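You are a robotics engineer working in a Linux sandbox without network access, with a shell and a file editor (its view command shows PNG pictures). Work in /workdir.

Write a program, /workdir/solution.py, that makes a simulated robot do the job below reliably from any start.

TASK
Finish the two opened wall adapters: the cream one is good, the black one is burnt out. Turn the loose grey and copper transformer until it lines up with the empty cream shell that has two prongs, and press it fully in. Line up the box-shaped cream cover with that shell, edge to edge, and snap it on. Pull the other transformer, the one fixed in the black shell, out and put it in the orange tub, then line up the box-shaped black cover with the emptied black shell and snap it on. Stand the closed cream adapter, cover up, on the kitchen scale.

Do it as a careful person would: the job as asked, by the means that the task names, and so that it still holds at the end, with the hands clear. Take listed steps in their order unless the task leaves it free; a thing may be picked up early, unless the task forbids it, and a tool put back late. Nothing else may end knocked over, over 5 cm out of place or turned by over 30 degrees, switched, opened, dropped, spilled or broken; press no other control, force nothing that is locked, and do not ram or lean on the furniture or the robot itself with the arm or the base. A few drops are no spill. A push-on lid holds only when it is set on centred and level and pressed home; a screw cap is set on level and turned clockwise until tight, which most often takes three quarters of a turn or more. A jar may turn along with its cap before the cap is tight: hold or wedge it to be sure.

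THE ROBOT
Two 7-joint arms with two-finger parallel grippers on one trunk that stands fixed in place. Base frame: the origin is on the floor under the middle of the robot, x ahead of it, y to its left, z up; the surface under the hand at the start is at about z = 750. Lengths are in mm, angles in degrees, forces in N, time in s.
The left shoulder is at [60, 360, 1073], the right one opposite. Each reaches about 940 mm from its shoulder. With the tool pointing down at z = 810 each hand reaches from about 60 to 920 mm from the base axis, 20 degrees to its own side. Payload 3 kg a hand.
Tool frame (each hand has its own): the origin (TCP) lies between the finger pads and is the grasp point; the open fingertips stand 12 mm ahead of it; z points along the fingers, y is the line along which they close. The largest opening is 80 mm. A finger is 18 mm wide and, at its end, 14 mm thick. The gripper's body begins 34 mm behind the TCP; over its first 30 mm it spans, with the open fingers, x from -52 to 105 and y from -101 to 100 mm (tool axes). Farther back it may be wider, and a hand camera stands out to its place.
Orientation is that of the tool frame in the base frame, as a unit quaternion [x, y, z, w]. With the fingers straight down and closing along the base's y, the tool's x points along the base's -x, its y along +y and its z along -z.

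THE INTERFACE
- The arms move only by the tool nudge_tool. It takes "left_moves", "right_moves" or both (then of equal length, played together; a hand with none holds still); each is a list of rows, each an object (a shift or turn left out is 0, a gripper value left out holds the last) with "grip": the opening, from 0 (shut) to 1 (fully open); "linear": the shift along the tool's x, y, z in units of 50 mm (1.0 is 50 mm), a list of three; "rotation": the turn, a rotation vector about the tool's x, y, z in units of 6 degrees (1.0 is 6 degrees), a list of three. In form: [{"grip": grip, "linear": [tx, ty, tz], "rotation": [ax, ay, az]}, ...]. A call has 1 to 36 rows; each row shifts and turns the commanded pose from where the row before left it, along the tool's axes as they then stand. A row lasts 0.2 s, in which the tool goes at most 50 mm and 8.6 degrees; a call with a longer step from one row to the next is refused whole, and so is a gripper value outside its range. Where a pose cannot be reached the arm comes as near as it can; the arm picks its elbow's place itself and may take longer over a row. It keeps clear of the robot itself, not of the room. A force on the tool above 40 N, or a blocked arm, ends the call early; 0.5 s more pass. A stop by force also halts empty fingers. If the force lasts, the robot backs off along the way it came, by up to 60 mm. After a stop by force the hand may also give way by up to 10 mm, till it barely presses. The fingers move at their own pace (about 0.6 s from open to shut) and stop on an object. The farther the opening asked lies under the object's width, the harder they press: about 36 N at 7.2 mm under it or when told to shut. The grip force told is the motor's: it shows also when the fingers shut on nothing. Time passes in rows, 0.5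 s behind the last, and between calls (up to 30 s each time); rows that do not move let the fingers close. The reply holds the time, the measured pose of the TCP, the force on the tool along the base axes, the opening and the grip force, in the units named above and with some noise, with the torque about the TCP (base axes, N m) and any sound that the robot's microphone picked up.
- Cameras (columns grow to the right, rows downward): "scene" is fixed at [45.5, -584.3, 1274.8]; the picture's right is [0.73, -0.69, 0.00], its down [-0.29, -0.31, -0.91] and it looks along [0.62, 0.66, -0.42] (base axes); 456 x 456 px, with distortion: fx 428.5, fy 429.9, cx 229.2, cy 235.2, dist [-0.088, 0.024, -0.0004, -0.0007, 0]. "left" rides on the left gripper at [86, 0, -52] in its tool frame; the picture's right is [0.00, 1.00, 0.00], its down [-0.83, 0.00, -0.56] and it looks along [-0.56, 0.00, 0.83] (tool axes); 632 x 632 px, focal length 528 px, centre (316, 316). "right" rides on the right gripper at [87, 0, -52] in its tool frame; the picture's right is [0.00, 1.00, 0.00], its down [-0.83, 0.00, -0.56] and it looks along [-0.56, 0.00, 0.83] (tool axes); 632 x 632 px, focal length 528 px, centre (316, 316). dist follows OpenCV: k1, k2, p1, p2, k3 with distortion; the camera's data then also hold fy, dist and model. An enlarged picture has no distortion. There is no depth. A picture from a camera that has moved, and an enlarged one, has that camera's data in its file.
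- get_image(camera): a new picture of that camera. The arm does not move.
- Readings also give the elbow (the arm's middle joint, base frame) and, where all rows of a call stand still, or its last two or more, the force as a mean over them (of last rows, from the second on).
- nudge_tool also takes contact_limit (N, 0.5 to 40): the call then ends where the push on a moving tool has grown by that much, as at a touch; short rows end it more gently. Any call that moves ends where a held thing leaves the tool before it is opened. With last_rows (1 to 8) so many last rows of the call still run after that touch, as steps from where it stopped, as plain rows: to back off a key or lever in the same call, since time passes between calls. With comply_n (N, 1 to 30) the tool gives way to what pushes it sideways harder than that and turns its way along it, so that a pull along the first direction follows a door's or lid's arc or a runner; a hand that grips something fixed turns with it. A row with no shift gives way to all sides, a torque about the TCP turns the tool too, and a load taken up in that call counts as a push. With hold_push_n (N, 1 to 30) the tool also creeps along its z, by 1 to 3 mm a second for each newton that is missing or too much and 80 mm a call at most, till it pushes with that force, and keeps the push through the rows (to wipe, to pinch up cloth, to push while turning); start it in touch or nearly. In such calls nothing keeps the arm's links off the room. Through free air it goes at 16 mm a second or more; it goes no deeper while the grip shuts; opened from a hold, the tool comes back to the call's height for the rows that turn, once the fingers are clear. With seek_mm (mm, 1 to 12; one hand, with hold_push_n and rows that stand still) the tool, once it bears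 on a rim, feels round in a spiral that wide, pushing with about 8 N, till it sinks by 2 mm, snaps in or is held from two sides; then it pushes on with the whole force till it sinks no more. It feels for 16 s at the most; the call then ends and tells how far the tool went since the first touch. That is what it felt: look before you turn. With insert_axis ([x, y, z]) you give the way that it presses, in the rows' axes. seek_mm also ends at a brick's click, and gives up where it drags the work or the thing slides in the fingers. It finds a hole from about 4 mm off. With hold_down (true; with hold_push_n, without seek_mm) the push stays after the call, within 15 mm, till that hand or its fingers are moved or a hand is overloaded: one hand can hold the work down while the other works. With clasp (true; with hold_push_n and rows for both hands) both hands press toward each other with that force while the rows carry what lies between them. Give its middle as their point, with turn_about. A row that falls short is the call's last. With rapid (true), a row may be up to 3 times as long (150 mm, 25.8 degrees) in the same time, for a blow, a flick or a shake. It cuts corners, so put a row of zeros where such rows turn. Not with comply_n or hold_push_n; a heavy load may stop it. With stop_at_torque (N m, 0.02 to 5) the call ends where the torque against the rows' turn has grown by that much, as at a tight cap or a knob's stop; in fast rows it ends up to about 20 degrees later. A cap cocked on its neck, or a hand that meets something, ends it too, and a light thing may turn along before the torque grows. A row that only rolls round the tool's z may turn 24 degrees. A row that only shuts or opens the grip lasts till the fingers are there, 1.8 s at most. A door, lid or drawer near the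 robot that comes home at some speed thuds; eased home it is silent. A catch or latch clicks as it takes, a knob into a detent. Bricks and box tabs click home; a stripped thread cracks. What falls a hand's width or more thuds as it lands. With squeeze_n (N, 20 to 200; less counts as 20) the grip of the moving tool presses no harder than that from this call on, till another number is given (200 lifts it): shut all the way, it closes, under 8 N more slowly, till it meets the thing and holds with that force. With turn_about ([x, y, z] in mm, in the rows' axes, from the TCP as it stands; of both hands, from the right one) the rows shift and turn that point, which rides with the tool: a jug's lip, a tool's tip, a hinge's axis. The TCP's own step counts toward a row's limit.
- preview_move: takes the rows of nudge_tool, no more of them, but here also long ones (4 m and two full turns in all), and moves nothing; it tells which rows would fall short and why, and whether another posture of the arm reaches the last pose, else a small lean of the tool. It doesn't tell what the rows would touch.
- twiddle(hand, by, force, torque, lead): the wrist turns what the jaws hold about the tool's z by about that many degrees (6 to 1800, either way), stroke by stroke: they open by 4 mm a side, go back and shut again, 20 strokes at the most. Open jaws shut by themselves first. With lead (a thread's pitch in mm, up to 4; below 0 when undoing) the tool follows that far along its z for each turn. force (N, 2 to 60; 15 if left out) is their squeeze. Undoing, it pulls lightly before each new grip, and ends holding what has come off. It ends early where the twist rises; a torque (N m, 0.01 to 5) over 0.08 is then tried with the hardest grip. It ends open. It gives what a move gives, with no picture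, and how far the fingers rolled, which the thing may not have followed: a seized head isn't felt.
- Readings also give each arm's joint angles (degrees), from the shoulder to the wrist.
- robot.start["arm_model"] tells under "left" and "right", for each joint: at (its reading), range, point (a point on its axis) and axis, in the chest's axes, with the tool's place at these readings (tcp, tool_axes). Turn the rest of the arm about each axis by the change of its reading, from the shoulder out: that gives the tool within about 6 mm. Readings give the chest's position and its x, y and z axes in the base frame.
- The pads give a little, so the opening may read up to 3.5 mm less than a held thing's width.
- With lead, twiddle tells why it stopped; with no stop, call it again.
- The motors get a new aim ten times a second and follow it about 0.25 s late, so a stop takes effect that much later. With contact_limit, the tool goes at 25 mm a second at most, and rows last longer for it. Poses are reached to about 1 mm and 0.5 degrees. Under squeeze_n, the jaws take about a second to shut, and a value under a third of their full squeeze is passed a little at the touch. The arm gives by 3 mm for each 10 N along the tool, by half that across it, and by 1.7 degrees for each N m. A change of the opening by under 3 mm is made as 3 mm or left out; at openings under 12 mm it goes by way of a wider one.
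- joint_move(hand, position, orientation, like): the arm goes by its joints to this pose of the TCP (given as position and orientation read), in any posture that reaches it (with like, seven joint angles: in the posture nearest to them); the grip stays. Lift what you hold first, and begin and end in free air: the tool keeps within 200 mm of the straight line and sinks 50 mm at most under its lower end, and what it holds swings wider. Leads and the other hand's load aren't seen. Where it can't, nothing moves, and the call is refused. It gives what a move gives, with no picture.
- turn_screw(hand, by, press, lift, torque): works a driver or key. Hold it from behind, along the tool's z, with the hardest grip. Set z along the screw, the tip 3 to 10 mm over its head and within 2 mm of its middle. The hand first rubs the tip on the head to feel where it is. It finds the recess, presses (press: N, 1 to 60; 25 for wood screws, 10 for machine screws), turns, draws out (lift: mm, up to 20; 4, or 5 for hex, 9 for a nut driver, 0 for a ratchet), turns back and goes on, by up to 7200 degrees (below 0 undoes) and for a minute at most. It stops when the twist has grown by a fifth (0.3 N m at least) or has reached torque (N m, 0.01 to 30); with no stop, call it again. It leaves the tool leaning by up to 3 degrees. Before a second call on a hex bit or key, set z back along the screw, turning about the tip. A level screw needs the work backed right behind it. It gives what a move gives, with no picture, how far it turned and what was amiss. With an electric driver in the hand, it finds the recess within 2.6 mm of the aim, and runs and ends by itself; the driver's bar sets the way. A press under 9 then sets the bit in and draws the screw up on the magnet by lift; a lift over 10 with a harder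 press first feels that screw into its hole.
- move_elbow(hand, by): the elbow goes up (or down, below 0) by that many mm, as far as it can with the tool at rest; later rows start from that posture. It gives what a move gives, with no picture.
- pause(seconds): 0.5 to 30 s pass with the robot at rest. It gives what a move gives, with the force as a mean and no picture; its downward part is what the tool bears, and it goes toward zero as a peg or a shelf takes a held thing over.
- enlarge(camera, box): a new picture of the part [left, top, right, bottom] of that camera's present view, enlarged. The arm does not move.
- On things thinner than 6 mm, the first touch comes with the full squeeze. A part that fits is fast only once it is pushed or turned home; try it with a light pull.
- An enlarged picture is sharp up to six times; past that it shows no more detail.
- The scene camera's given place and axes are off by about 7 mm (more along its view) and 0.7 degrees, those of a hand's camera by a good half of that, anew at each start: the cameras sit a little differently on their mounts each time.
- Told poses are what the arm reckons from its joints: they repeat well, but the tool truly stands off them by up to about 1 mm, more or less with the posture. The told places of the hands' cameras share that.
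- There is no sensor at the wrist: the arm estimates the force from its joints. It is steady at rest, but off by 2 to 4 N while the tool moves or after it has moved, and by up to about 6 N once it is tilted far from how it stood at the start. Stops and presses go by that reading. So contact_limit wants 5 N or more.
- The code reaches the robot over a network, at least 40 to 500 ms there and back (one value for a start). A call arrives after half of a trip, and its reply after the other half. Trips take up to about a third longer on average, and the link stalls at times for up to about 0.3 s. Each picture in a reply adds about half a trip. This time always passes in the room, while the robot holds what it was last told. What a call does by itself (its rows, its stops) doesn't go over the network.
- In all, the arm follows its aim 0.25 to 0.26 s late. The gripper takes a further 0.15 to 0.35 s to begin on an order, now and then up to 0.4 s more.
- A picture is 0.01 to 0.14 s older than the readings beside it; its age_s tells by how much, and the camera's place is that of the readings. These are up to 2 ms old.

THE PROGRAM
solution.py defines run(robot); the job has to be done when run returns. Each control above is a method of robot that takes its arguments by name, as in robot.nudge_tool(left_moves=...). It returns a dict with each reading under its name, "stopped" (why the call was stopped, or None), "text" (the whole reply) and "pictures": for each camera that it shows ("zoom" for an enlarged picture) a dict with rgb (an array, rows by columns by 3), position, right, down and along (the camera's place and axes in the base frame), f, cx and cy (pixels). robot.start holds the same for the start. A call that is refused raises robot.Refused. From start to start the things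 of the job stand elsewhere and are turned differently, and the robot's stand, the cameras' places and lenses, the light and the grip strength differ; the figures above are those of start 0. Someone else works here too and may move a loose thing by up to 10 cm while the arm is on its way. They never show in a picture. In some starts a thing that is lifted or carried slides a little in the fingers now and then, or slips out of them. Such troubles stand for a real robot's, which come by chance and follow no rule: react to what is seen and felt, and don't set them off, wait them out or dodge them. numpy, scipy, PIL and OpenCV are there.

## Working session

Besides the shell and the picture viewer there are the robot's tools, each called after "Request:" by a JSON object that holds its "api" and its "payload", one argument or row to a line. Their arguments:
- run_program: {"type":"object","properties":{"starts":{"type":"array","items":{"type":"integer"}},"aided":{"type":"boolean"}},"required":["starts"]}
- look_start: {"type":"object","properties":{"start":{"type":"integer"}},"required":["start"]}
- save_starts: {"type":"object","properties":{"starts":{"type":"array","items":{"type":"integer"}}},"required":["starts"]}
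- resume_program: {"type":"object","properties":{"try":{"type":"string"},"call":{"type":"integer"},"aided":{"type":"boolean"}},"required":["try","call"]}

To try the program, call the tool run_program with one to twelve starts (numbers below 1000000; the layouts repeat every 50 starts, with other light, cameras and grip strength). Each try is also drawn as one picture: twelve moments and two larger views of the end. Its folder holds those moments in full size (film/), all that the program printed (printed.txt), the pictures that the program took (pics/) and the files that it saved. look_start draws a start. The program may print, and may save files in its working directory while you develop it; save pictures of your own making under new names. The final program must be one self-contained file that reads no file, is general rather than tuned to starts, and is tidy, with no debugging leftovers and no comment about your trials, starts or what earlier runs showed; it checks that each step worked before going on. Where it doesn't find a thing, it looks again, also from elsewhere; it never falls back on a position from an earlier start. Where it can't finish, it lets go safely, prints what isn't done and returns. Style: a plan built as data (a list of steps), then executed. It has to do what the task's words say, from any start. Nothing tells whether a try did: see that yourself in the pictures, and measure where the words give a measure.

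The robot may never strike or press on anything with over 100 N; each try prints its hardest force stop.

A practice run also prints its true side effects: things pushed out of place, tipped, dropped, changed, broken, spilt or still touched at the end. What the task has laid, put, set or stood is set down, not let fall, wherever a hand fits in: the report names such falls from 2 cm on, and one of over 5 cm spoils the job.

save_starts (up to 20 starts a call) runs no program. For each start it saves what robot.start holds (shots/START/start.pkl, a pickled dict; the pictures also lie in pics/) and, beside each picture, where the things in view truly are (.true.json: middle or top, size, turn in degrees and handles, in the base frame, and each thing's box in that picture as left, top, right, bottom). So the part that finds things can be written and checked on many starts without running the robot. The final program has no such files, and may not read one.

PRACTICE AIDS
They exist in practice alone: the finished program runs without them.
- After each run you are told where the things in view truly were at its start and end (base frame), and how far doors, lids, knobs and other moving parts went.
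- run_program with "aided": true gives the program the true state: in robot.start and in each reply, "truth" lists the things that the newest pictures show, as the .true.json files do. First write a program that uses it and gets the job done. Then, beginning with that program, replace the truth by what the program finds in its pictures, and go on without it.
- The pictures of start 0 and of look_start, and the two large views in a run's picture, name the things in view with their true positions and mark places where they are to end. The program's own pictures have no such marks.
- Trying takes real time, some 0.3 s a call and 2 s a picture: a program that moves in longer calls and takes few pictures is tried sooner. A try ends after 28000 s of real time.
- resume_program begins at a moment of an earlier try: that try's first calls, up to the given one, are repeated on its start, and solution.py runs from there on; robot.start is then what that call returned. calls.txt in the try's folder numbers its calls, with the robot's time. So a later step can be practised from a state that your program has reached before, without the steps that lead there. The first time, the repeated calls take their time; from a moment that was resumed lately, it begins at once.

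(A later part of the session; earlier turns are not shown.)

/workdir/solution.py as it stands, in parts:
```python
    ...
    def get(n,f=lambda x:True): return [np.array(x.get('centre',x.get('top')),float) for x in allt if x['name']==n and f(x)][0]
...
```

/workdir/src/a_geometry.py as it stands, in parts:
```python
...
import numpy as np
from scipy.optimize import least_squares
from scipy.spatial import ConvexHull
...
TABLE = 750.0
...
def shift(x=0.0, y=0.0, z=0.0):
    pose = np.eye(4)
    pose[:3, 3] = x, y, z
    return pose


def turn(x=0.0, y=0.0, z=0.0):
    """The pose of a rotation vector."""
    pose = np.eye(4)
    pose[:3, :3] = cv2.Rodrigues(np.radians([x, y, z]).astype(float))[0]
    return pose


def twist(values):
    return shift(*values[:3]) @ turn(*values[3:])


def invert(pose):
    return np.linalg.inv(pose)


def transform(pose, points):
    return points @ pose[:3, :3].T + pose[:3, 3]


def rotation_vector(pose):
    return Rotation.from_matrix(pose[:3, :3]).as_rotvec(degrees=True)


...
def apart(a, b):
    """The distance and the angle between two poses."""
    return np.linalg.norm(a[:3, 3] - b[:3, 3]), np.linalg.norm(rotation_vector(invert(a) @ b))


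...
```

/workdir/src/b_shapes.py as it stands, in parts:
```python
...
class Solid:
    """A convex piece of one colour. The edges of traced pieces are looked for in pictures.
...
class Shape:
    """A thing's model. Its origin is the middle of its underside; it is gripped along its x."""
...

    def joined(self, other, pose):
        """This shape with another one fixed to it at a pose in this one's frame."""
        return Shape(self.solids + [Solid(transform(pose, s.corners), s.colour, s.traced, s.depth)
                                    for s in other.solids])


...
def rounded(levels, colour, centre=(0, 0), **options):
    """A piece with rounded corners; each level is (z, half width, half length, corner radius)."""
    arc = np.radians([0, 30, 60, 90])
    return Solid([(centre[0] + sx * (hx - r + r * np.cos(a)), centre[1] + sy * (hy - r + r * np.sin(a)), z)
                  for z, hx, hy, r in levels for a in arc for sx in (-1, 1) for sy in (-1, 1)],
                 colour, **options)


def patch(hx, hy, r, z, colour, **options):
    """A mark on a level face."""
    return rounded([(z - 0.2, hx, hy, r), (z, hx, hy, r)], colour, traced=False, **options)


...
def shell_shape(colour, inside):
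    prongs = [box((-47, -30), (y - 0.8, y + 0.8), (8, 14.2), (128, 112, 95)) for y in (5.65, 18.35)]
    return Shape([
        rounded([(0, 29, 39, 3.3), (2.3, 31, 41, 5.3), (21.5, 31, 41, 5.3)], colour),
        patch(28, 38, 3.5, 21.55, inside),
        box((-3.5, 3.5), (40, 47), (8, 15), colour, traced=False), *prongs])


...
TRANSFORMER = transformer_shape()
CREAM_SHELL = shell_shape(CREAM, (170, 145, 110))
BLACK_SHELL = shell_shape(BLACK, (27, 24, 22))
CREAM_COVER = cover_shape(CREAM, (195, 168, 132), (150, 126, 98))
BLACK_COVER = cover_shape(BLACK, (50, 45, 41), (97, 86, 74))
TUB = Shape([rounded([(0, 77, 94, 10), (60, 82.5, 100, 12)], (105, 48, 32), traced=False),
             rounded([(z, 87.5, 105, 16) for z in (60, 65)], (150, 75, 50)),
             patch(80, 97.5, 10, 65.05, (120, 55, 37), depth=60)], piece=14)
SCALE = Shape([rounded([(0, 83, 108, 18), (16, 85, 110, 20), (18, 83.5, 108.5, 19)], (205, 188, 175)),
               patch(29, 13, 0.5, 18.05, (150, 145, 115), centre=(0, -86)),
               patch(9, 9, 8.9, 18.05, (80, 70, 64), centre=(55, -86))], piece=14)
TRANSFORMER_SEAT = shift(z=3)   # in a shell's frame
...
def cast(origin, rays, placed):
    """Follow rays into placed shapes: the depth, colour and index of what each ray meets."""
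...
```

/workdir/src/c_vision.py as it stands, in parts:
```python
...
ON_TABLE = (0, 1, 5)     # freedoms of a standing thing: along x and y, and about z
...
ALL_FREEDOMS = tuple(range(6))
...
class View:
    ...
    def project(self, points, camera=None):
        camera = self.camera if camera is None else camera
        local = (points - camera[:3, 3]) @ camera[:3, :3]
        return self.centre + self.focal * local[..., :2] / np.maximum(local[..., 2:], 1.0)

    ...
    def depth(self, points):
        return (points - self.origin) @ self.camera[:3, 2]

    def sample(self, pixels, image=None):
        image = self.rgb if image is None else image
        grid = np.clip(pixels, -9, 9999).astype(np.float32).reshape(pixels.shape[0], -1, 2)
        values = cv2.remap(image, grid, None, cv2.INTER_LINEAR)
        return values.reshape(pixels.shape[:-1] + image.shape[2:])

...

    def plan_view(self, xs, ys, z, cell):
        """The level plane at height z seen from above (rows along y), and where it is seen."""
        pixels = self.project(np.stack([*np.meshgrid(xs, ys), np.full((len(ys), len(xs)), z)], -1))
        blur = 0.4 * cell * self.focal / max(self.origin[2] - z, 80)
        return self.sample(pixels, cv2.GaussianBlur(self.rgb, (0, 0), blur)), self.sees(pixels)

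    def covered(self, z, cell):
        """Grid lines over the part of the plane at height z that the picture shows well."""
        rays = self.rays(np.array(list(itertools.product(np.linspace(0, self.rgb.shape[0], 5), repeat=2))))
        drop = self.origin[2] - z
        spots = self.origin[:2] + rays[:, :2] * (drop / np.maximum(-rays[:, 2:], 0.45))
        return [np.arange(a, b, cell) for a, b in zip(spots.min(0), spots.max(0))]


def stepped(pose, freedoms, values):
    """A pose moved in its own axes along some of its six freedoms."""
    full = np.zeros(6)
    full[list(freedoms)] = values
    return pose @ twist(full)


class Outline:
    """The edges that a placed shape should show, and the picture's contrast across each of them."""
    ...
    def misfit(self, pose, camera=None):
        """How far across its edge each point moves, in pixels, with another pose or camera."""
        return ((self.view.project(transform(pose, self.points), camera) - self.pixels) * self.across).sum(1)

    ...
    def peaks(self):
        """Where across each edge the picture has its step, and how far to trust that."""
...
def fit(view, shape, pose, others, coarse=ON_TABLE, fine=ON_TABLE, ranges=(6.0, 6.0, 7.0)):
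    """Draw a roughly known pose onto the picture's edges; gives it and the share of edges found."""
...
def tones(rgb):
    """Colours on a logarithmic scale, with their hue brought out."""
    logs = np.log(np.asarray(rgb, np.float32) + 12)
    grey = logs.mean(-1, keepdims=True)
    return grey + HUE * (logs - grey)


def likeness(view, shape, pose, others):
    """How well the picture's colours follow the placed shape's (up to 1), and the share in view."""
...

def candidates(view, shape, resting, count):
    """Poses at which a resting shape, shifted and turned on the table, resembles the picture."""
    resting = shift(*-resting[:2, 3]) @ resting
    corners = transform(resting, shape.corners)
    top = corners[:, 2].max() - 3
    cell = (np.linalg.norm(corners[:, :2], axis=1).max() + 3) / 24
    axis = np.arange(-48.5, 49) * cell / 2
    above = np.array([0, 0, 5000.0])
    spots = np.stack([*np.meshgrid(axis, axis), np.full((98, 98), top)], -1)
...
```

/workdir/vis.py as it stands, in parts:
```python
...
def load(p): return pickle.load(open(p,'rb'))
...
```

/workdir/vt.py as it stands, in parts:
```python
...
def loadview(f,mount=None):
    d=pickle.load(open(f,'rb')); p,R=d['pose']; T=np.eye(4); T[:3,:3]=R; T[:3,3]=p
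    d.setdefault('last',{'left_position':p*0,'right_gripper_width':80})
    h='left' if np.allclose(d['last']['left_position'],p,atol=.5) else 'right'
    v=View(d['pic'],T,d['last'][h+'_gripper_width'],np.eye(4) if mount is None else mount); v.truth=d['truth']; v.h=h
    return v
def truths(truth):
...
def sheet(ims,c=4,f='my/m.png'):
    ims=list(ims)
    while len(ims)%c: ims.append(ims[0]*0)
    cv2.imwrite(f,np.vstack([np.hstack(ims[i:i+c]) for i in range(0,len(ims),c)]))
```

```bash
cd /workdir; cat ba.py; ls runs/015_start21 runs/013_start33 runs/009_start3; cat runs/009_start3/printed.txt | head -80; python - <<'E'
import pickle
d=pickle.load(open('shots/0/start.pkl','rb'))
print(d.keys())
print(d['arm_model'])
import json
for x in json.load(open('shots/0/pics/000_scene.true.json'))['things']: print(x)
E
```

```text
from vt import *
from scipy.spatial import cKDTree
import scipy.sparse as sp
P0=dict(fx=22.2,fy=16.3,fz=33.7,cx=11,cy=24,cz=38,
 s0=28,s1=30,s1z=3,s2=31,sr=6,sz=22,sl=10,px=47,pu0=7.5,pu1=20,pw=.8,pz0=8,pz1=14.3,
 c0=31,c1=29.5,c2=28.3,c3=26,cr=6,cl=10,l0=-29,l1=1,lx=22,tx=18,t0=-4.4,t1=-13.2,t2=-22,h0=2,h1=1.5,h2=1.6,lz=30.05)
def shapes(p):
    g=type('g',(),p); T=transformer_shape().solids
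    T=Shape([box((-g.cx,g.cx),(-g.cy,g.cy),(0,g.cz),T[0].colour),box((-g.fx,g.fx),(-g.fy,g.fy),(g.fz-1.2,g.fz),T[1].colour)]+T[2:])
    def sh(B):
        s=B.solids; c=s[0].colour
        return Shape([rounded([(0,g.s0,g.s0+g.sl,g.sr-2),(g.s1z,g.s1,g.s1+g.sl,g.sr),(g.sz,g.s2,g.s2+g.sl,g.sr)],c),patch(28,38,3.5,g.sz+.05,s[1].colour,traced=False)]+[box((-g.px,-30),(u-g.pw,u+g.pw),(g.pz0,g.pz1),s[2].colour) for u in (g.pu0,g.pu1)]+s[4:])
    def cv(B):
        s=B.solids
        return Shape([rounded([(0,g.c0,g.c0+g.cl,g.cr),(26,g.c1,g.c1+g.cl,g.cr),(29,g.c2,g.c2+g.cl,g.cr-1),(30,g.c3,g.c3+g.cl,g.cr-3)],s[0].colour),box((-g.lx,g.lx),(g.l0,g.l1),(29.9,g.lz),s[1].colour)]+[box((-g.tx,g.tx),(y-h,y+h),(30,g.lz+.05),s[2].colour) for y,h in((g.t0,g.h0),(g.t1,g.h1),(g.t2,g.h2))])
    return dict(T=T,BT=T,S=sh(CREAM_SHELL),C=cv(CREAM_COVER),BC=cv(BLACK_COVER))
if __name__=='__main__':
  SH=shapes(P0); obs=[]; poses={}; mounts={}
  for s in (21,22,10,38):
    for n in ('T','S','C','BT','BC'):
      for i in range(5):
        v=loadview(f'runs/015_start{s}/{n}_{i}.pkl'); aim=v.origin+v.camera[:3,2]*(v.origin[2]-775)/-v.camera[2,2]
        q=min([p for k,p in truths(v.truth) if k==n[-1]],key=lambda p:np.linalg.norm(p[:3,3]-aim))
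        poses.setdefault((s,n),q); mounts[s,v.h]=np.eye(4)
        q,_=fit(v,SH[n],q,[],ranges=(10,10,4)); q,_=fit(v,SH[n],q,[],fine=ALL_FREEDOMS,ranges=(2,2,1))
        obs.append([s,n,v,q])
  tru0=dict(poses); p=dict(P0); keys=list(p); mk=list(mounts); pk=list(poses)
  nb=len(keys)+6*len(mk)+3*len(pk)
  for it in range(6):
    SH=shapes(p); D={}
    for k in keys:
        S2=shapes({**p,k:p[k]+.003})
        for n in SH:
            a=SH[n].edges[:,0]; b=S2[n].edges[:,0]; d,j=cKDTree(b).query(a); D[n,k]=np.where(d[:,None]<.02,(b[j]-a)/.003,0)
    J=[];R=[];W=[];rep={}
    for oi,o in enumerate(obs):
        s,n,v,q=o; m=mounts[s,v.h]; v.remount(m); base=poses[s,n]
        O=Outline(v,SH[n],q if it==0 else base,[],1.5); off,tr=O.peaks(); idx=cKDTree(SH[n].edges[:,0]).query(O.points)[1]
        r0=O.misfit(base); j=np.zeros((len(r0),nb+6*len(obs))); pts=O.points.copy()
        for a,k in enumerate(keys): O.points=pts+.1*D[n,k][idx]; j[:,a]=(O.misfit(base)-r0)*10
        O.points=pts; c=len(keys)+6*mk.index((s,v.h))
        for a in range(6): j[:,c+a]=j[:,nb+6*oi+a]=(O.misfit(base,v.camera@twist(np.eye(6)[a]*.05))-r0)*20
        c=len(keys)+6*len(mk)+3*pk.index((s,n))
        for a in range(3): j[:,c+a]=(O.misfit(stepped(base,ON_TABLE,np.eye(3)[a]*.05))-r0)*20
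        J.append(sp.csr_matrix(j));R.append(off-r0);W.append(tr); rep.setdefault(n,[]).extend(((off-r0)/O.scale)[tr>0])
    J=sp.vstack(J).tocsr();R=np.concatenate(R);W=np.concatenate(W); x=np.zeros(J.shape[1])
    prior=np.r_[np.full(len(keys),1.),np.full(nb-len(keys),.01),np.tile([10,10,10,300,300,300],len(obs))]
    for soft in (30,5,2,1,.7,.7) if it==0 else (2,1,.7,.7):
        w=W/(1+((J@x-R)/soft)**2); x=np.linalg.solve((J.T@sp.diags(w)@J).toarray()+np.diag(prior),J.T@(w*R))
    for a,k in enumerate(keys): p[k]+=x[a]
    for a,k in enumerate(mk): mounts[k]=mounts[k]@twist(x[len(keys)+6*a:][:6])
    for a,k in enumerate(pk): poses[k]=stepped(poses[k],ON_TABLE,x[len(keys)+6*len(mk)+3*a:][:3])
    print(it,{n:round(float(np.median(np.abs(r))),2) for n,r in rep.items()},'px',round(np.median(np.abs(J@x-R)[W>0]),2),'per-view',x[nb:].reshape(-1,6).std(0).round(2))
  print({k:round(float(v),2) for k,v in p.items()})
  for k in mk: print(k,mounts[k][:3,3].round(1),rotation_vector(mounts[k]).round(2))
  for n in ('T','S','C','BT','BC'): print(n,[np.r_[(invert(tru0[k])@poses[k])[:2,3],heading(invert(tru0[k])@poses[k])].round(1).tolist() for k in pk if k[1]==n])
  pickle.dump((p,mounts,poses),open('ba.pkl','wb'))
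  sheet([overlay(v,[(SH[n],poses[s,n],[])],size=400,gain=2.5 if n=='BC' else 1,text=f'{s}{n}') for s,n,v,q in obs if s==21 and n!='BT'],5)
runs/009_start3:
calls.txt
film
film.png
g.pkl
g2.pkl
log.txt
pics
pre.pkl
preh.pkl
printed.txt
sc.pkl
solution.py

runs/013_start33:
calls.txt
film
film.png
ov0l.pkl
ov0r.pkl
ov1l.pkl
ov1r.pkl
pics
printed.txt
solution.py

runs/015_start21:
BC_0.pkl
BC_1.pkl
BC_2.pkl
BC_3.pkl
BC_4.pkl
BT_0.pkl
BT_1.pkl
BT_2.pkl
BT_3.pkl
BT_4.pkl
C_0.pkl
C_1.pkl
C_2.pkl
C_3.pkl
C_4.pkl
S_0.pkl
S_1.pkl
S_2.pkl
S_3.pkl
S_4.pkl
T_0.pkl
T_1.pkl
T_2.pkl
T_3.pkl
T_4.pkl
calls.txt
film
film.png
ov0l.pkl
ov0r.pkl
ov1l.pkl
ov1r.pkl
pics
printed.txt
solution.py
RESULT 2 -5.4 43.9 37.9
      transformer [555, 77, 775] y-54.0 t3 | wall [552, 81, 761] y-55.0 t0
dict_keys(['stopped', 'text', 'time', 'left_position', 'left_orientation', 'left_wrist_force', 'left_wrist_torque', 'left_gripper_width', 'left_gripper_force', 'left_joint angles', 'left_elbow', 'right_position', 'right_orientation', 'right_wrist_force', 'right_wrist_torque', 'right_gripper_width', 'right_gripper_force', 'right_joint angles', 'right_elbow', 'chest position', 'chest axes', 'pictures', 'arm_model'])
{'left': {'at': [6.96, -4.27, 6.96, 118.68, 0.56, 65.56, 13.68], 'range': [[-164.0, 164.0], [-99.0, 99.0], [-164.0, 164.0], [6.0, 174.0], [-164.0, 164.0], [-33.0, 179.0], [-209.0, 119.0]], 'point': [[60.0, 360.0, 0.0], [60.0, 360.0, 0.0], [36.6, 362.9, 315.1], [116.5, 343.0, 321.2], [489.2, 251.6, 237.5], [489.2, 251.6, 237.5], [574.7, 230.8, 130.5]], 'axis': [[0.0, 0.0, -1.0], [0.1212, 0.9926, 0.0], [0.0739, -0.009, -0.9972], [0.2402, 0.9707, 0.009], [-0.8846, 0.2151, 0.4137], [0.2363, 0.9717, 0.0002], [-0.0001, -0.0002, 1.0]], 'slides': [False, False, False, False, False, False, False], 'tcp': [574.7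, 230.8, 30.5], 'tool_axes': [[-1.0, -0.0001, -0.0001], [-0.0001, 1.0, 0.0002], [0.0001, 0.0002, -1.0]]}, 'right': {'at': [5.45, 2.24, -0.54, 111.67, 0.04, 66.17, 4.87], 'range': [[-164.0, 164.0], [-99.0, 99.0], [-164.0, 164.0], [6.0, 174.0], [-164.0, 164.0], [-33.0, 179.0], [-209.0, 119.0]], 'point': [[60.0, -360.0, 0.0], [60.0, -360.0, 0.0], [72.3, -358.8, 315.8], [154.4, -351.8, 312.5], [537.5, -318.9, 232.3], [537.5, -318.9, 232.3], [625.0, -311.4, 125.2]], 'axis': [[0.0, 0.0, 1.0], [-0.0949, 0.9955, 0.0], [0.0389, 0.0037, 0.9992], [-0.0855, 0.9963, -0.0004], [0.9108, 0.078, -0.4054], [-0.0853, 0.9964, 0.0002], [-0.0015, 0.0001, -1.0]], 'slides': [False, False, False, False, False, False, False], 'tcp': [624.9, -311.4, 25.2], 'tool_axes': [[-1.0, -0.0004, 0.0015], [-0.0004, 1.0, 0.0001], [-0.0015, 0.0001, -1.0]]}}
{'name': 'adapter transformer', 'centre': [555.0, -201.0, 769.0], 'size': [50.0, 61.0, 38.0], 'yaw': 115.0, 'tilt': 0, 'foot_top_z': [750.0, 788.0], 'box': [274, 319, 303, 352]}
{'name': 'cream adapter shell', 'top': [477.0, -69.0, 753.0], 'size': [52.0, 72.0], 'yaw': -89.0}
{'name': 'wall adapter', 'centre': [483.0, -61.0, 761.0], 'size': [78.0, 95.0, 22.0], 'yaw': -89.0, 'tilt': 0, 'foot_top_z': [750.0, 772.0], 'box': [182, 307, 234, 347]}
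{'name': 'adapter transformer', 'centre': [608.0, 23.0, 772.0], 'size': [50.0, 61.0, 38.0], 'yaw': -90.0, 'tilt': 0, 'foot_top_z': [753.0, 791.0], 'box': [213, 268, 239, 292]}
{'name': 'copper tub', 'centre': [830.0, 260.0, 782.0], 'size': [165.0, 200.0, 65.0], 'yaw': -88.0, 'tilt': 0, 'foot_top_z': [750.0, 815.0], 'box': [182, 192, 270, 246]}
{'name': 'wall adapter', 'centre': [607.0, 28.0, 761.0], 'size': [78.0, 95.0, 22.0], 'yaw': -90.0, 'tilt': 0, 'foot_top_z': [750.0, 772.0], 'box': [202, 274, 247, 301]}
{'name': 'kitchen scale pan', 'top': [838.0, 50.0, 768.0], 'size': [146.0, 140.0], 'yaw': -90.0}
{'name': 'adapter cover', 'centre': [620.0, -370.0, 765.0], 'size': [62.0, 82.0, 30.0], 'yaw': -90.0, 'tilt': 0, 'foot_top_z': [750.0, 780.0], 'box': [361, 345, 418, 398]}
{'name': 'adapter cover', 'centre': [600.0, 170.0, 765.0], 'size': [62.0, 82.0, 30.0], 'yaw': -90.0, 'tilt': 0, 'foot_top_z': [750.0, 780.0], 'box': [162, 247, 202, 274]}
{'name': 'bundled power cord', 'centre': [768.0, -153.0, 763.0], 'size': [152.0, 71.0, 28.0], 'yaw': -90.0, 'tilt': 3, 'foot_top_z': [746.0, 780.0], 'box': [302, 277, 367, 310]}
{'name': 'gold cable connector', 'centre': [873.0, -372.0, 756.0], 'size': [42.0, 11.0, 11.0], 'yaw': -167.0, 'tilt': 0, 'foot_top_z': [750.0, 761.0], 'box': [445, 307, 453, 320]}
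{'name': 'kitchen scale tare button', 'centre': [734.0, -5.0, 769.0], 'handles': [[734.0, -5.0, 771.0]], 'moves': 'slides', 'axis': [0.0, 0.0, -1.0], 'now': -0.0, 'shut_open': [0.0, 2.0], 'box': [269, 264, 277, 268]}
{'name': 'antenna cable end', 'centre': [910.0, -355.0, 761.0], 'corners': [[924.0, -342.0, 767.0], [924.0, -342.0, 767.0], [894.0, -367.0, 755.0], [894.0, -367.0, 755.0]], 'top_z': 767.0, 'box': [445, 292, 453, 308]}
```

View /workdir/start0/pics/000_scene.png

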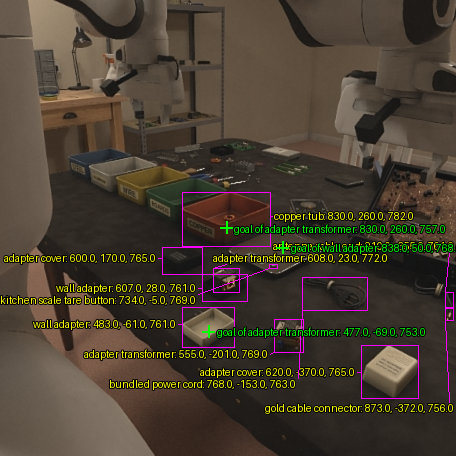

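```bash
cd /workdir; python - <<'E'
from vt import *
ims=[]
for s in (33,26,39):
    for n in ('ov0r','ov1r','ov0l','ov1l'):
        v=loadview(f'runs/013_start{s}/{n}.pkl'); ims.append(cv2.resize(np.clip(v.rgb[:,:,::-1]*1.3,0,255).astype(np.uint8),(480,480),interpolation=cv2.INTER_AREA))
sheet(ims,4)
E
cat runs/009_start3/solution.py; cat runs/009_start3/log.txt | head -70
```

```text
import sys; sys.path.insert(0,'/workdir')
from devlib import *
def run(robot):
    out=sys.stdout; sys.stdout=open('log.txt','w')
    b=Bot(robot)
    c=min([x for x in robot.start['truth'] if x['name']=='adapter transformer'],key=lambda x:-x['centre'][2])
    c,_=tru(robot.start,'adapter transformer',np.array(c['centre'])); c[2]=750; c[0]-=1; c[1]-=1
    b.move('left',c+[0,0,90],0,0,grip=.8)
    b.move('left',c+[0,0,37],0,0,contact_limit=8)
    b.grip('left',0)
    b.move('left',c+[0,0,45]); b.move('left',c+[0,0,45],35,0); b.move('left',c+[0,0,37],step=4); b.grip('left',.8)
    b.move('left',c+[0,0,100])
    Q=rz(35)
    H=c+Q@[-14,0,17]; P=c+Q@[10,0,39]
    b.move('left',P+Q@[60,0,70],35,55); b.pic('left','pre')
    b.move('right',H+Q@[-40,0,80],35,-28,grip=1); b.pic('right','preh')
    b.move('right',H+Q@[-20,0,38],35,-28)
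    b.move('right',H,35,-28,contact_limit=8)
    b.grip('right',0)
    b.move('left',P+Q@[30,0,25])
    b.move('left',P,35,55,contact_limit=8)
    b.grip('left',0); b.call('pause',seconds=1)
    T(b.pic('left','g'),c); b.pic('right','g2'); b.pic('scene','sc')
    f0=b.last['left_wrist_force'][2]; f=0
    b.move('right',b.cmd['right'][0]+[0,0,-4])
    for i in range(16):
        if b.last['right_wrist_force'][2]<30: b.move('right',b.cmd['right'][0]+[0,0,-1.],verbose=False)
        creep(b,'left',1.2,1,99)
        if 'pop' in b.last['text']: break
        f=b.last['left_wrist_force'][2]-f0
        print('R',b.last['right_position'],b.last['right_wrist_force'])
    T(b.pic('left'),c)
    sys.stdout.flush(); sys.stdout=out
    print('RESULT',i,round(f,1),b.last['left_gripper_width'],b.last['left_gripper_force']); T(b.pic('left'),c)
1 mv l [550.  70. 840.] e [0.5 0.  0.1] 0.1 F [-1.9, 0.2, -0.4] w 64.0 elb 1326 
2 mv l [550.  70. 787.] e [0.2 0.3 0. ] 0.1 F [-1.4, -0.2, -0.2] w 64.0 elb 1299 
3 grip left 0 45.8 38.1 F [-1.2, 0.0, -0.2] 
4 mv l [550.  70. 795.] e [-0.6 -0.1  0.1] 0.2 F [-1.3, -0.4, -3.6] w 45.8 elb 1304 
5 mv l [550.  70. 795.] e [0.5 0.2 0.1] 0.3 F [-2.3, 0.5, -3.1] w 45.8 elb 1304 
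6 mv l [550.  70. 787.] e [0.4 0.2 0.6] 0.2 F [-1.3, 1.0, -3.0] w 45.8 elb 1300 
7 grip left 0.8 63.8 0.1 F [-1.3, 0.9, -0.1] 
8 mv l [550.  70. 850.] e [ 0.2  0.  -0.4] 0.1 F [-1.1, 0.7, -0.7] w 63.8 elb 1331 
9 mv l [608. 110. 859.] e [ 0.2 -0.9  0.3] 0.2 F [-1.5, -0.6, 1.3] w 63.8 elb 1219 
11 mv r [506.  39. 847.] e [-0.2  0.4  0.3] 0.3 F [-0.6, 1.5, 1.2] w 80.0 elb 1319 
13 mv r [523.  50. 805.] e [-0.3  0.9  0.5] 0.1 F [-0.7, -0.3, 0.2] w 80.0 elb 1284 
14 mv r [539.  62. 767.] e [-0.1 -0.3  0.2] 0.1 F [-0.2, 0.4, 1.5] w 80.0 elb 1249 
15 grip right 0 61.5 38.2 F [-0.1, 0.4, 1.7] 
16 mv l [583.  93. 814.] e [-0.1 -0.1  0.4] 0.2 F [-0.4, -0.9, 0.6] w 63.8 elb 1212 
17 mv l [559.  76. 789.] e [ 0.  -0.   0.5] 0.1 F [-1.2, 0.4, 0.2] w 63.8 elb 1211 
18 grip left 0 45.8 37.7 F [-1.8, 0.5, 0.1] 
      transformer [555, 77, 772] y-55.0 t0 | wall [552, 80, 761] y-55.0 t0
23 mv r [539.  62. 763.] e [-0.1 -0.3  4.3] 0.1 F [-0.8, -1.6, 9.6] w 61.5 elb 1249 
    [558.4, 76.1, 789.4] [-1.2, 2.5, -1.9] [0.33, 0.24, 0.06] 45.8 
R [539.0, 61.7, 767.3] [-1.3, -2.4, 11.1]
    [558.7, 76.1, 789.5] [-0.2, 2.5, -5.3] [0.36, 0.27, 0.09] 45.8 
R [539.2, 62.0, 767.3] [-2.5, -3.1, 13.0]
    [559.0, 75.8, 792.6] [1.1, 1.2, -3.3] [0.03, 0.21, 0.02] 43.9 ['heard: pop']
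      transformer [555, 77, 775] y-54.0 t3 | wall [552, 81, 761] y-55.0 t0
```

View /workdir/my/m.png

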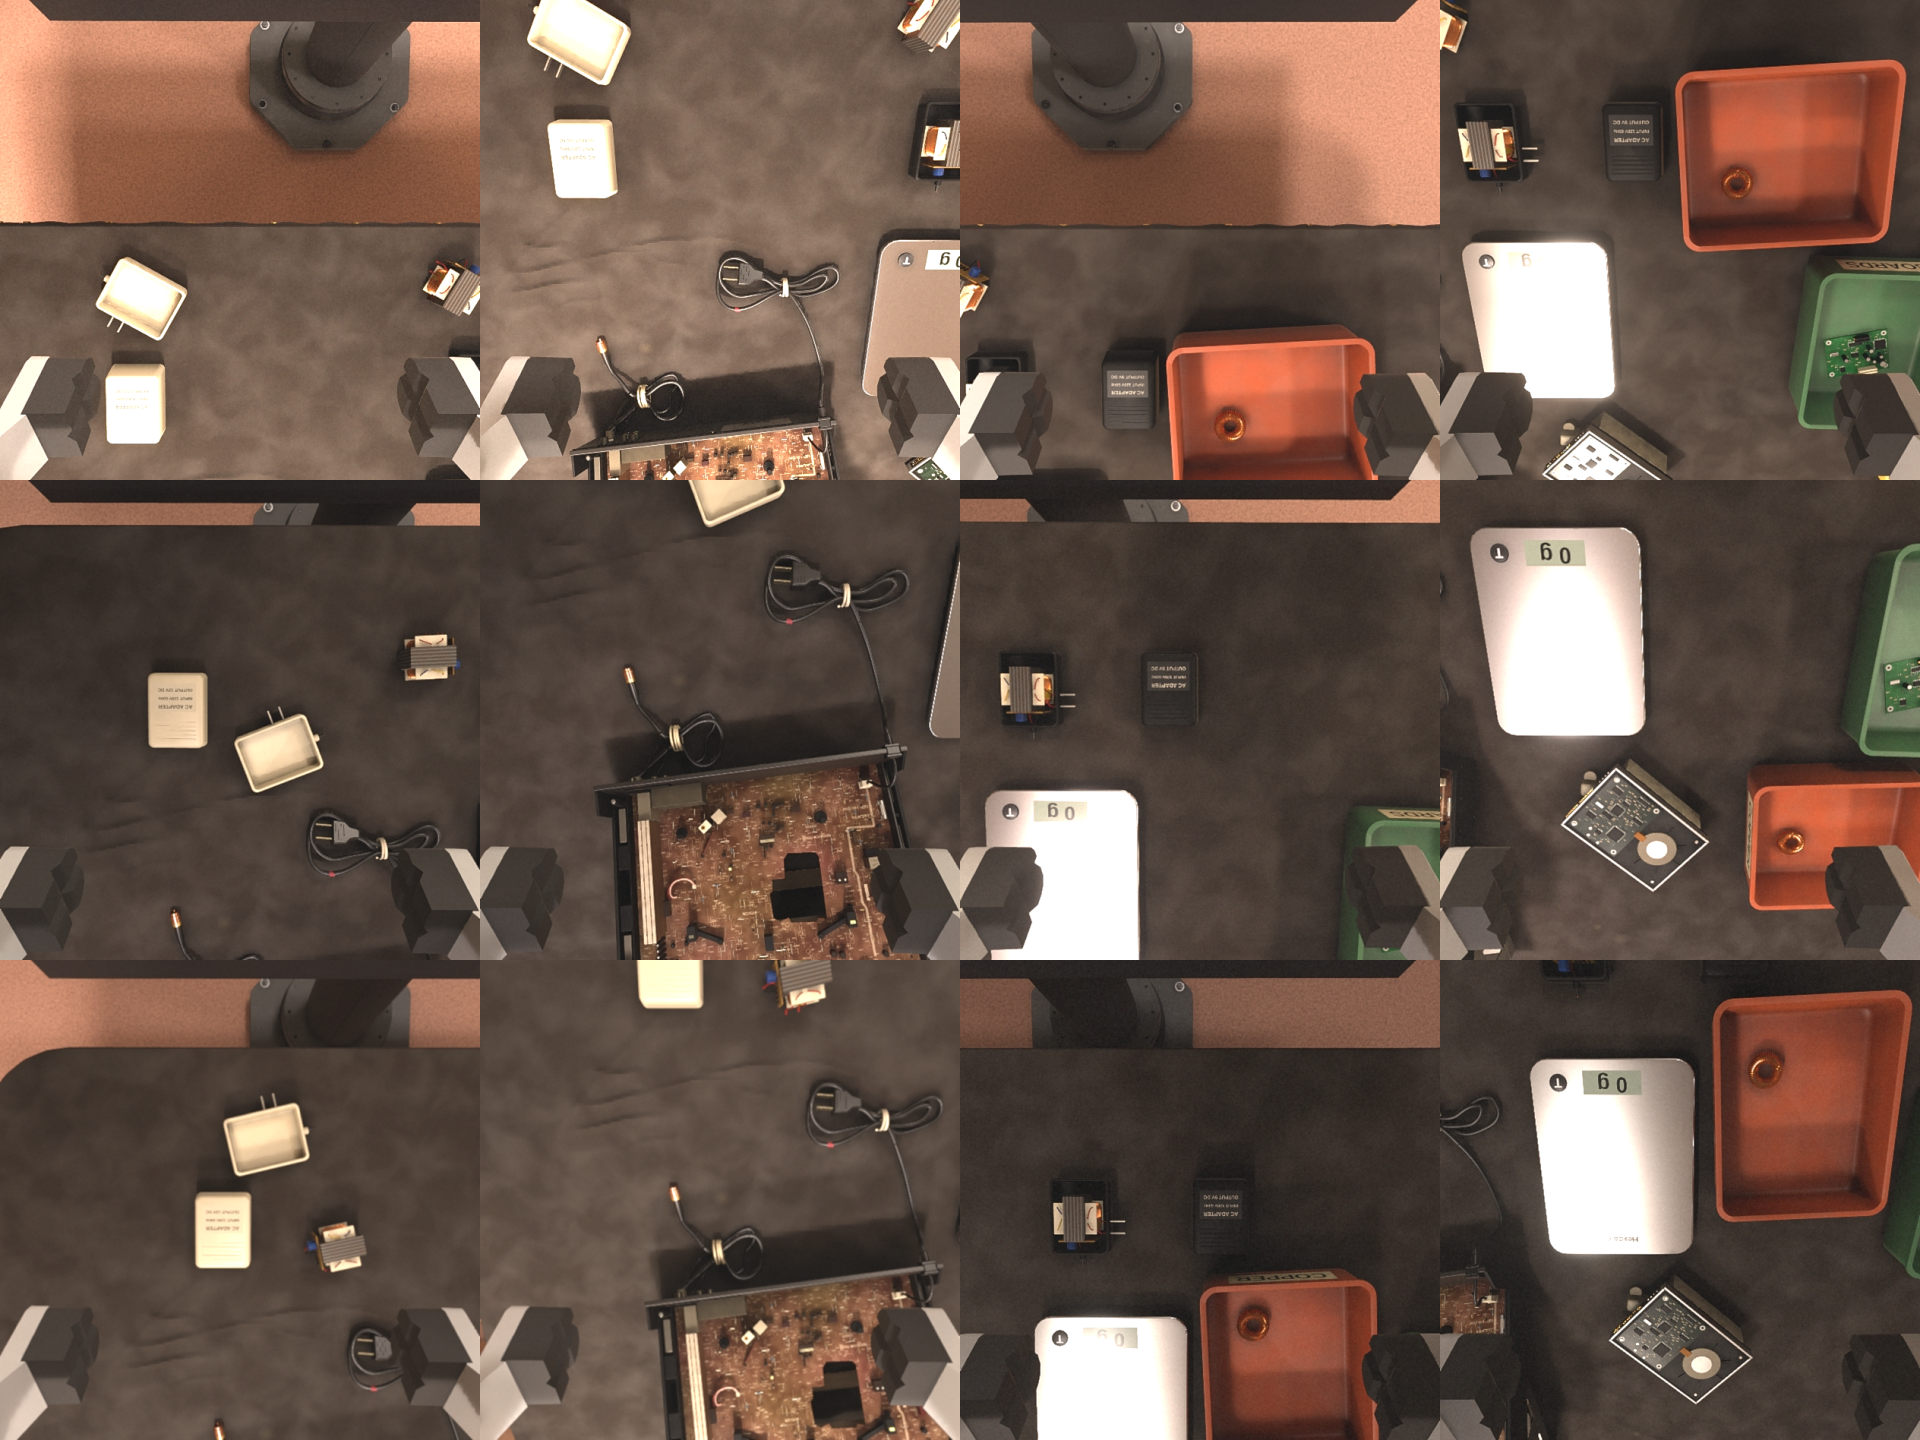

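```bash
cd /workdir; python - <<'E'
import re
s=open('src/b_shapes.py').read()
s=s.replace('''    def joined(self, other, pose):
        """This shape with another one fixed to it at a pose in this one's frame."""
        return Shape(self.solids + [Solid(transform(pose, s.corners), s.colour, s.traced, s.depth)
                                    for s in other.solids])
''','''    def joined(self, other, pose, traced=True):
        """This shape with another one fixed to it at a pose in this one's frame."""
        return Shape(self.solids + [Solid(transform(pose, s.corners), s.colour, s.traced and traced)
                                    for s in other.solids])
''')
s=s.replace('''def patch(hx, hy, r, z, colour, **options):
    """A mark on a level face."""
    return rounded([(z - 0.2, hx, hy, r), (z, hx, hy, r)], colour, traced=False, **options)
''','''def patch(hx, hy, r, z, colour, **options):
    """A mark on a level face."""
    return rounded([(z - 0.2, hx, hy, r), (z, hx, hy, r)], colour, **options)
''')
s=s.replace("patch(28, 38, 3.5, 21.55, inside),","patch(28, 38, 3.5, 21.55, inside, traced=False),")
s=s.replace("(120, 55, 37), depth=60)","(120, 55, 37), traced=False, depth=60)")
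open('src/b_shapes.py','w').write(s)

s=open('src/a_geometry.py').read()
s=s.replace("from scipy.optimize import least_squares","from scipy.optimize import least_squares, linear_sum_assignment")
open('src/a_geometry.py','w').write(s)

s=open('src/c_vision.py').read()
i=s.index('def candidates(')
s=s[:i]+'''def candidates(view, shape, resting, others, count):
    """Poses at which a resting shape, shifted and turned on the table, resembles the picture."""
    resting = shift(*-resting[:2, 3]) @ resting
    corners = transform(resting, shape.corners)
    top = corners[:, 2].max() - 3
    cell = (np.linalg.norm(corners[:, :2], axis=1).max() + 3) / 24
    axis = np.arange(-48.5, 49) * cell / 2
    above = np.array([0, 0, 5000.0])
    spots = np.stack([*np.meshgrid(axis, axis), np.full((98, 98), top)], -1)
    drawn = cast(above, spots.reshape(-1, 3) - above, [(shape, resting)])[1].reshape(98, 98, 3).astype(np.float32)
    drawn = tones(cv2.GaussianBlur(cv2.resize(drawn, (49, 49), interpolation=cv2.INTER_AREA), (0, 0), 0.6))
    xs, ys = view.covered(top, cell)
    shown, seen = view.plan_view(xs, ys, top, cell, others)
    if seen.sum() < 400:
        return
    shown = tones(np.where(seen[..., None], shown, np.percentile(shown[seen], 35, axis=0)))
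    disc = (np.hypot(*np.mgrid[-24:25, -24:25]) <= 24).astype(np.float32)
    mean = cv2.filter2D(shown, -1, disc / disc.sum())
    spread = np.sqrt((cv2.filter2D(shown * shown, -1, disc / disc.sum()) - mean * mean).sum(2) + 0.02)
    padded = cv2.copyMakeBorder(shown, 24, 24, 24, 24, cv2.BORDER_REFLECT_101)
    yaws, scores = np.arange(0, 360, 10), []
    for yaw in yaws:
        pattern = cv2.warpAffine(drawn, cv2.getRotationMatrix2D((24, 24), -float(yaw), 1), (49, 49),
                                 borderMode=cv2.BORDER_REPLICATE)
        pattern = (pattern - pattern[disc > 0].mean(0)) * disc[..., None]
        scores.append(cv2.matchTemplate(padded, pattern / np.linalg.norm(pattern), cv2.TM_CCORR))
    best, which = np.max(scores, 0) * seen / spread / np.sqrt(disc.sum()), np.argmax(scores, 0)
    for _ in range(count):
        row, column = np.unravel_index(best.argmax(), best.shape)
        if best[row, column] < 0.25:
            return
        yield best[row, column], shift(xs[column], ys[row]) @ turn(z=yaws[which[row, column]]) @ resting
        cv2.circle(best, (int(column), int(row)), 14, 0, -1)


@dataclass
class Match:
    """A shape's fitted pose, how well it explains the picture (up to 1), and its share in view."""
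    pose: np.ndarray
    score: float = 0.0
    visible: float = 0.0


def examine(view, shape, pose, others, **options):
    try:
        pose, share = fit(view, shape, pose, others, **options)
    except Trouble:
        return Match(pose)
    alike, visible = likeness(view, shape, pose, others)
    return Match(pose, 0.6 * alike + 0.4 * share, visible)


def examine_both_ways(view, shape, pose, others, doubt=0.0):
    """The better match of a pose and of its half turn; the half turn has to win by the doubt."""
    first = examine(view, shape, pose, others)
    second = examine(view, shape, pose @ turn(z=180), others)
    return second if second.score > first.score + doubt else first


def search(views, shape, resting, others):
    """The likeliest matches of a resting shape anywhere in some pictures, the best one first."""
    leads = [(worth, view, pose) for view in views for worth, pose in candidates(view, shape, resting, others, 3)]
    leads.sort(key=lambda lead: -lead[0])
    matches = [examine_both_ways(view, shape, pose, others) for _, view, pose in leads[:3 + len(views)]]
    for match in matches:
        match.score *= min(1.0, 0.4 + 0.7 * match.visible)
    return sorted(matches, key=lambda match: -match.score)


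def calibrated(views, shape, pose, others):
    """The camera's mount and the thing's pose that best suit several views, and the misfit in pixels."""
    fits = [fit(view, shape, pose, others, ranges=(10.0, 10.0, 7.0))[0] for view in views]
    fits = [fit(view, shape, rough, others, fine=ALL_FREEDOMS, ranges=(2.0, 2.0, 1.0))[0]
            for view, rough in zip(views, fits)]
    outlines = [Outline(view, shape, own, others, 1.0) for view, own in zip(views, fits)]
    offsets, trust = (np.concatenate(part) for part in zip(*[outline.peaks() for outline in outlines]))

    def misfits(values):
        mount, moved = twist(values[:6]), stepped(pose, ON_TABLE, values[6:])
        return np.concatenate([outline.misfit(moved, outline.view.told @ mount) for outline in outlines]) - offsets

    def residuals(values):
        return np.concatenate([np.sqrt(trust) * misfits(values), values[:6] / [4, 4, 4, 0.5, 0.5, 0.5]])

    values = least_squares(residuals, np.zeros(9), loss="soft_l1").x
    values = least_squares(residuals, values, loss="cauchy", f_scale=0.8).x
    return twist(values[:6]), stepped(pose, ON_TABLE, values[6:]), np.median(np.abs(misfits(values))[trust > 0])


'''
old=s[s.index('    def plan_view('):s.index('    def covered(')]
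s=s.replace(old,'''    def plan_view(self, xs, ys, z, cell, others):
        """The level plane at height z seen from above (rows along y), and where nothing hides it."""
        unhidden = self.open_view.copy()
        for shape, pose in others:
            corners = transform(pose, shape.corners)
            if self.depth(corners).min() > 20:
                outline = cv2.convexHull(self.project(corners).astype(np.int32))
                cv2.fillConvexPoly(unhidden, outline, 0)
                cv2.polylines(unhidden, [outline], True, 0, 15)
        pixels = self.project(np.stack([*np.meshgrid(xs, ys), np.full((len(ys), len(xs)), z)], -1))
        blur = 0.4 * cell * self.focal / max(self.origin[2] - z, 80)
        return self.sample(pixels, cv2.GaussianBlur(self.rgb, (0, 0), blur)), self.sample(pixels, unhidden) > 0.99

''')
open('src/c_vision.py','w').write(s)
E
cat > t4.py <<'E'
from vt import *
BA=BLACK_SHELL.joined(TRANSFORMER,TRANSFORMER_SEAT)
SH=dict(T=TRANSFORMER,BA=BA,S=CREAM_SHELL,C=CREAM_COVER,tub=TUB,scale=SCALE,BC=BLACK_COVER)
out={}; t0=time.time()
for d in sorted(glob.glob('runs/01[35]_start*')):
    V=[loadview(f'{d}/{n}.pkl') for n in ('ov0r','ov1r','ov0l','ov1l')]
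    tr=sum([truths(v.truth) for v in V],[])
    def tp(n):
        f=dict(T=lambda k,p:k=='T' and p[2,3]<752,BA=lambda k,p:k=='S' and p[1,3]>10,S=lambda k,p:k=='S' and p[1,3]<10,C=lambda k,p:k=='C' and p[1,3]<0,BC=lambda k,p:k=='C' and p[1,3]>0).get(n,lambda k,p:k==n)
        return [p for k,p in tr if f(k,p)][0]
    for n,sh in SH.items():
        T=tp(n); res=[]
        for m in search(V,sh,shift(z=TABLE),[(SH[k],tp(k)) for k in SH if k!=n] if n=='BC' else []):
            dd,aa=apart(m.pose,T); twin=any(apart(m.pose,tp(k))[0]<30 for k in SH if k!=n)
            res.append((m.score,'ok' if dd<20 and aa<8 else 'flip' if dd<20 and aa>172 else 'twin' if twin else 'bad'))
        g=lambda k:max([r[0] for r in res if r[1]==k],default=0)
        out.setdefault(n,[]).append(' '.join('%2d'%(100*g(k)) for k in ('ok','flip','twin','bad')))
for n in out: print('%5s'%n,' | '.join(out[n]))
print(time.time()-t0)
E
cat > t5.py <<'E'
from vt import *
p,mounts,poses=pickle.load(open('ba.pkl','rb'))
BA=BLACK_SHELL.joined(TRANSFORMER,TRANSFORMER_SEAT)
SH=dict(T=TRANSFORMER,BT=BA,S=CREAM_SHELL,C=CREAM_COVER,BC=BLACK_COVER)
for s in (21,22,10,38):
  for n in SH:
   for idx in ((0,1,2,3,4),(0,1,3,4)):
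    V=[loadview(f'runs/015_start{s}/{n}_{i}.pkl') for i in idx]
    P=poses[s,n]@(shift(z=-3) if n=='BT' else np.eye(4)); t0=time.time()
    m,q,r=calibrated(V,SH[n],P@shift(3,-2)@turn(z=2),[])
    e=invert(mounts[s,V[0].h])@m
    print(s,'%2s'%n,e[:3,3].round(1),rotation_vector(e).round(2),'pose',(invert(P)@q)[:2,3].round(1),'res %.2f'%r,'t%.1f'%(time.time()-t0),end='\n' if len(idx)==4 else ' || ')
E
(python t4.py > my/t4.txt 2>&1 &) ; python t5.py; sleep 100; cat my/t4.txt
```

```text
21  T [-0.1  0.2 -1.1] [ 0.06 -0.01  0.69] pose [-0.  -0.1] res 0.38 t0.1 || 21  T [-0.7  1.2 -1.2] [0.37 0.19 0.61] pose [-0. -0.] res 0.41 t0.1
21 BT [-0.2 -0.5 -0.1] [-0.13  0.04 -0.22] pose [ 0.1 -0. ] res 0.55 t0.6 || 21 BT [-0.7 -2.   0. ] [-0.6   0.23 -1.36] pose [0.2 0.1] res 0.51 t0.3
21  S [ 0.5  1.6 -0.2] [ 0.44 -0.11 -0.16] pose [-0.1 -0.1] res 0.39 t0.2 || 21  S [ 0.7  2.6 -0.1] [ 0.75 -0.16 -0.55] pose [-0.1 -0.1] res 0.29 t0.1
21  C [-0.6  0.4  0.4] [0.13 0.16 0.14] pose [ 0. -0.] res 0.24 t0.4 || 21  C [-0.4  0.2  0.4] [ 0.07  0.1  -0.19] pose [ 0. -0.] res 0.25 t0.3
21 BC [ 0.6 -0.5 -0.2] [-0.17 -0.18 -0.03] pose [ 0.1 -0. ] res 0.36 t0.4 || 21 BC [-0.6 -1.3 -0. ] [-0.42  0.18 -0.93] pose [-0. -0.] res 0.36 t0.2
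22  T [ 0.  -0.5 -0.5] [-0.25 -0.02 -0.04] pose [ 0.1 -0.2] res 0.53 t0.2 || 22  T [-1.4  1.8 -1. ] [ 0.52  0.44 -0.37] pose [0.2 0. ] res 0.36 t0.1
22 BT [ 0.4 -1.1  0. ] [-0.32 -0.11 -0.  ] pose [0. 0.] res 0.68 t0.5 || 22 BT [-1.1 -2.2  0.3] [-0.69  0.32 -1.3 ] pose [0.1 0.1] res 0.60 t0.4
22  S [-0.1  2.5 -0.3] [0.67 0.01 0.49] pose [-0.   0.1] res 0.40 t0.2 || 22  S [-1.5  4.  -0.2] [ 1.1   0.45 -0.05] pose [-0.1  0.1] res 0.36 t0.2
22  C [0.8 0.7 0.3] [ 0.24 -0.2   0.57] pose [ 0. -0.] res 0.24 t0.3 || 22  C [3.  0.4 0.3] [ 0.17 -0.89  1.65] pose [-0.  -0.1] res 0.24 t0.2
22 BC [-0.2  0.6  0. ] [0.14 0.01 0.49] pose [-0.2 -0.1] res 0.31 t0.3 || 22 BC [-4.4  0.5  0.2] [ 0.07  1.33 -1.56] pose [-0.1 -0.1] res 0.32 t0.2
10  T [ 0.   0.7 -0.7] [ 0.18 -0.03  0.43] pose [-0.  -0.1] res 0.37 t0.1 || 10  T [ 0.1  2.  -0.8] [ 0.63 -0.06  0.5 ] pose [-0.  -0.1] res 0.27 t0.1
10 BT [-0.2 -0.1 -1.3] [-0.01  0.03 -0.63] pose [0.1 0. ] res 0.69 t0.3 || 10 BT [ 0.8 -1.  -1.2] [-0.32 -0.29 -0.1 ] pose [0.1 0. ] res 0.71 t0.2
10  S [-0.5  0.5 -0.3] [0.13 0.15 0.32] pose [ 0. -0.] res 0.44 t0.2 || 10  S [ 0.7  2.1 -0.4] [ 0.64 -0.24 -0.1 ] pose [ 0. -0.] res 0.36 t0.2
10  C [-0.4  0.6  0.3] [0.19 0.07 0.41] pose [0. 0.] res 0.33 t0.3 || 10  C [-2.6  1.5  0.4] [ 0.46  0.86 -0.84] pose [-0.  0.] res 0.28 t0.4
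10 BC [ 2.3  1.2 -0.2] [ 0.24 -0.64  0.57] pose [ 0.1 -0.1] res 0.44 t0.7 || 10 BC [ 0.7 -2.6  0.3] [-0.95 -0.2   0.61] pose [-0.1 -0. ] res 0.47 t0.4
38  T [ 0.8 -0.1 -0.6] [-0.04 -0.26 -0.  ] pose [ 0.  -0.1] res 0.21 t0.1 || 38  T [ 1.4  0.7 -0.6] [ 0.22 -0.46  0.12] pose [-0. -0.] res 0.18 t0.1
38 BT [-0.9 -0.5 -1.5] [-0.15  0.25 -0.37] pose [ 0.2 -0. ] res 0.70 t0.5 || 38 BT [-1.4 -1.9 -6.5] [-0.57  0.37 -0.24] pose [1.1 0.6] res 0.84 t0.5
38  S [ 0.4  0.1 -0.2] [ 0.03 -0.12  0.31] pose [-0. -0.] res 0.22 t0.4 || 38  S [ 0.8  0.7 -0.2] [ 0.21 -0.22  0.  ] pose [-0. -0.] res 0.21 t0.3
38  C [0.2 0.7 0.4] [ 0.2  -0.1   0.26] pose [-0.  0.] res 0.29 t0.4 || 38  C [0.  2.  0.4] [ 0.59 -0.04  0.16] pose [-0. -0.] res 0.26 t0.3
38 BC [ 0.6 -0.6 -0. ] [-0.23 -0.18  0.04] pose [-0.  0.] res 0.35 t0.5 || 38 BC [ 0.4 -1.7  0.3] [-0.62 -0.11 -0.22] pose [-0.1  0.1] res 0.32 t0.4
```

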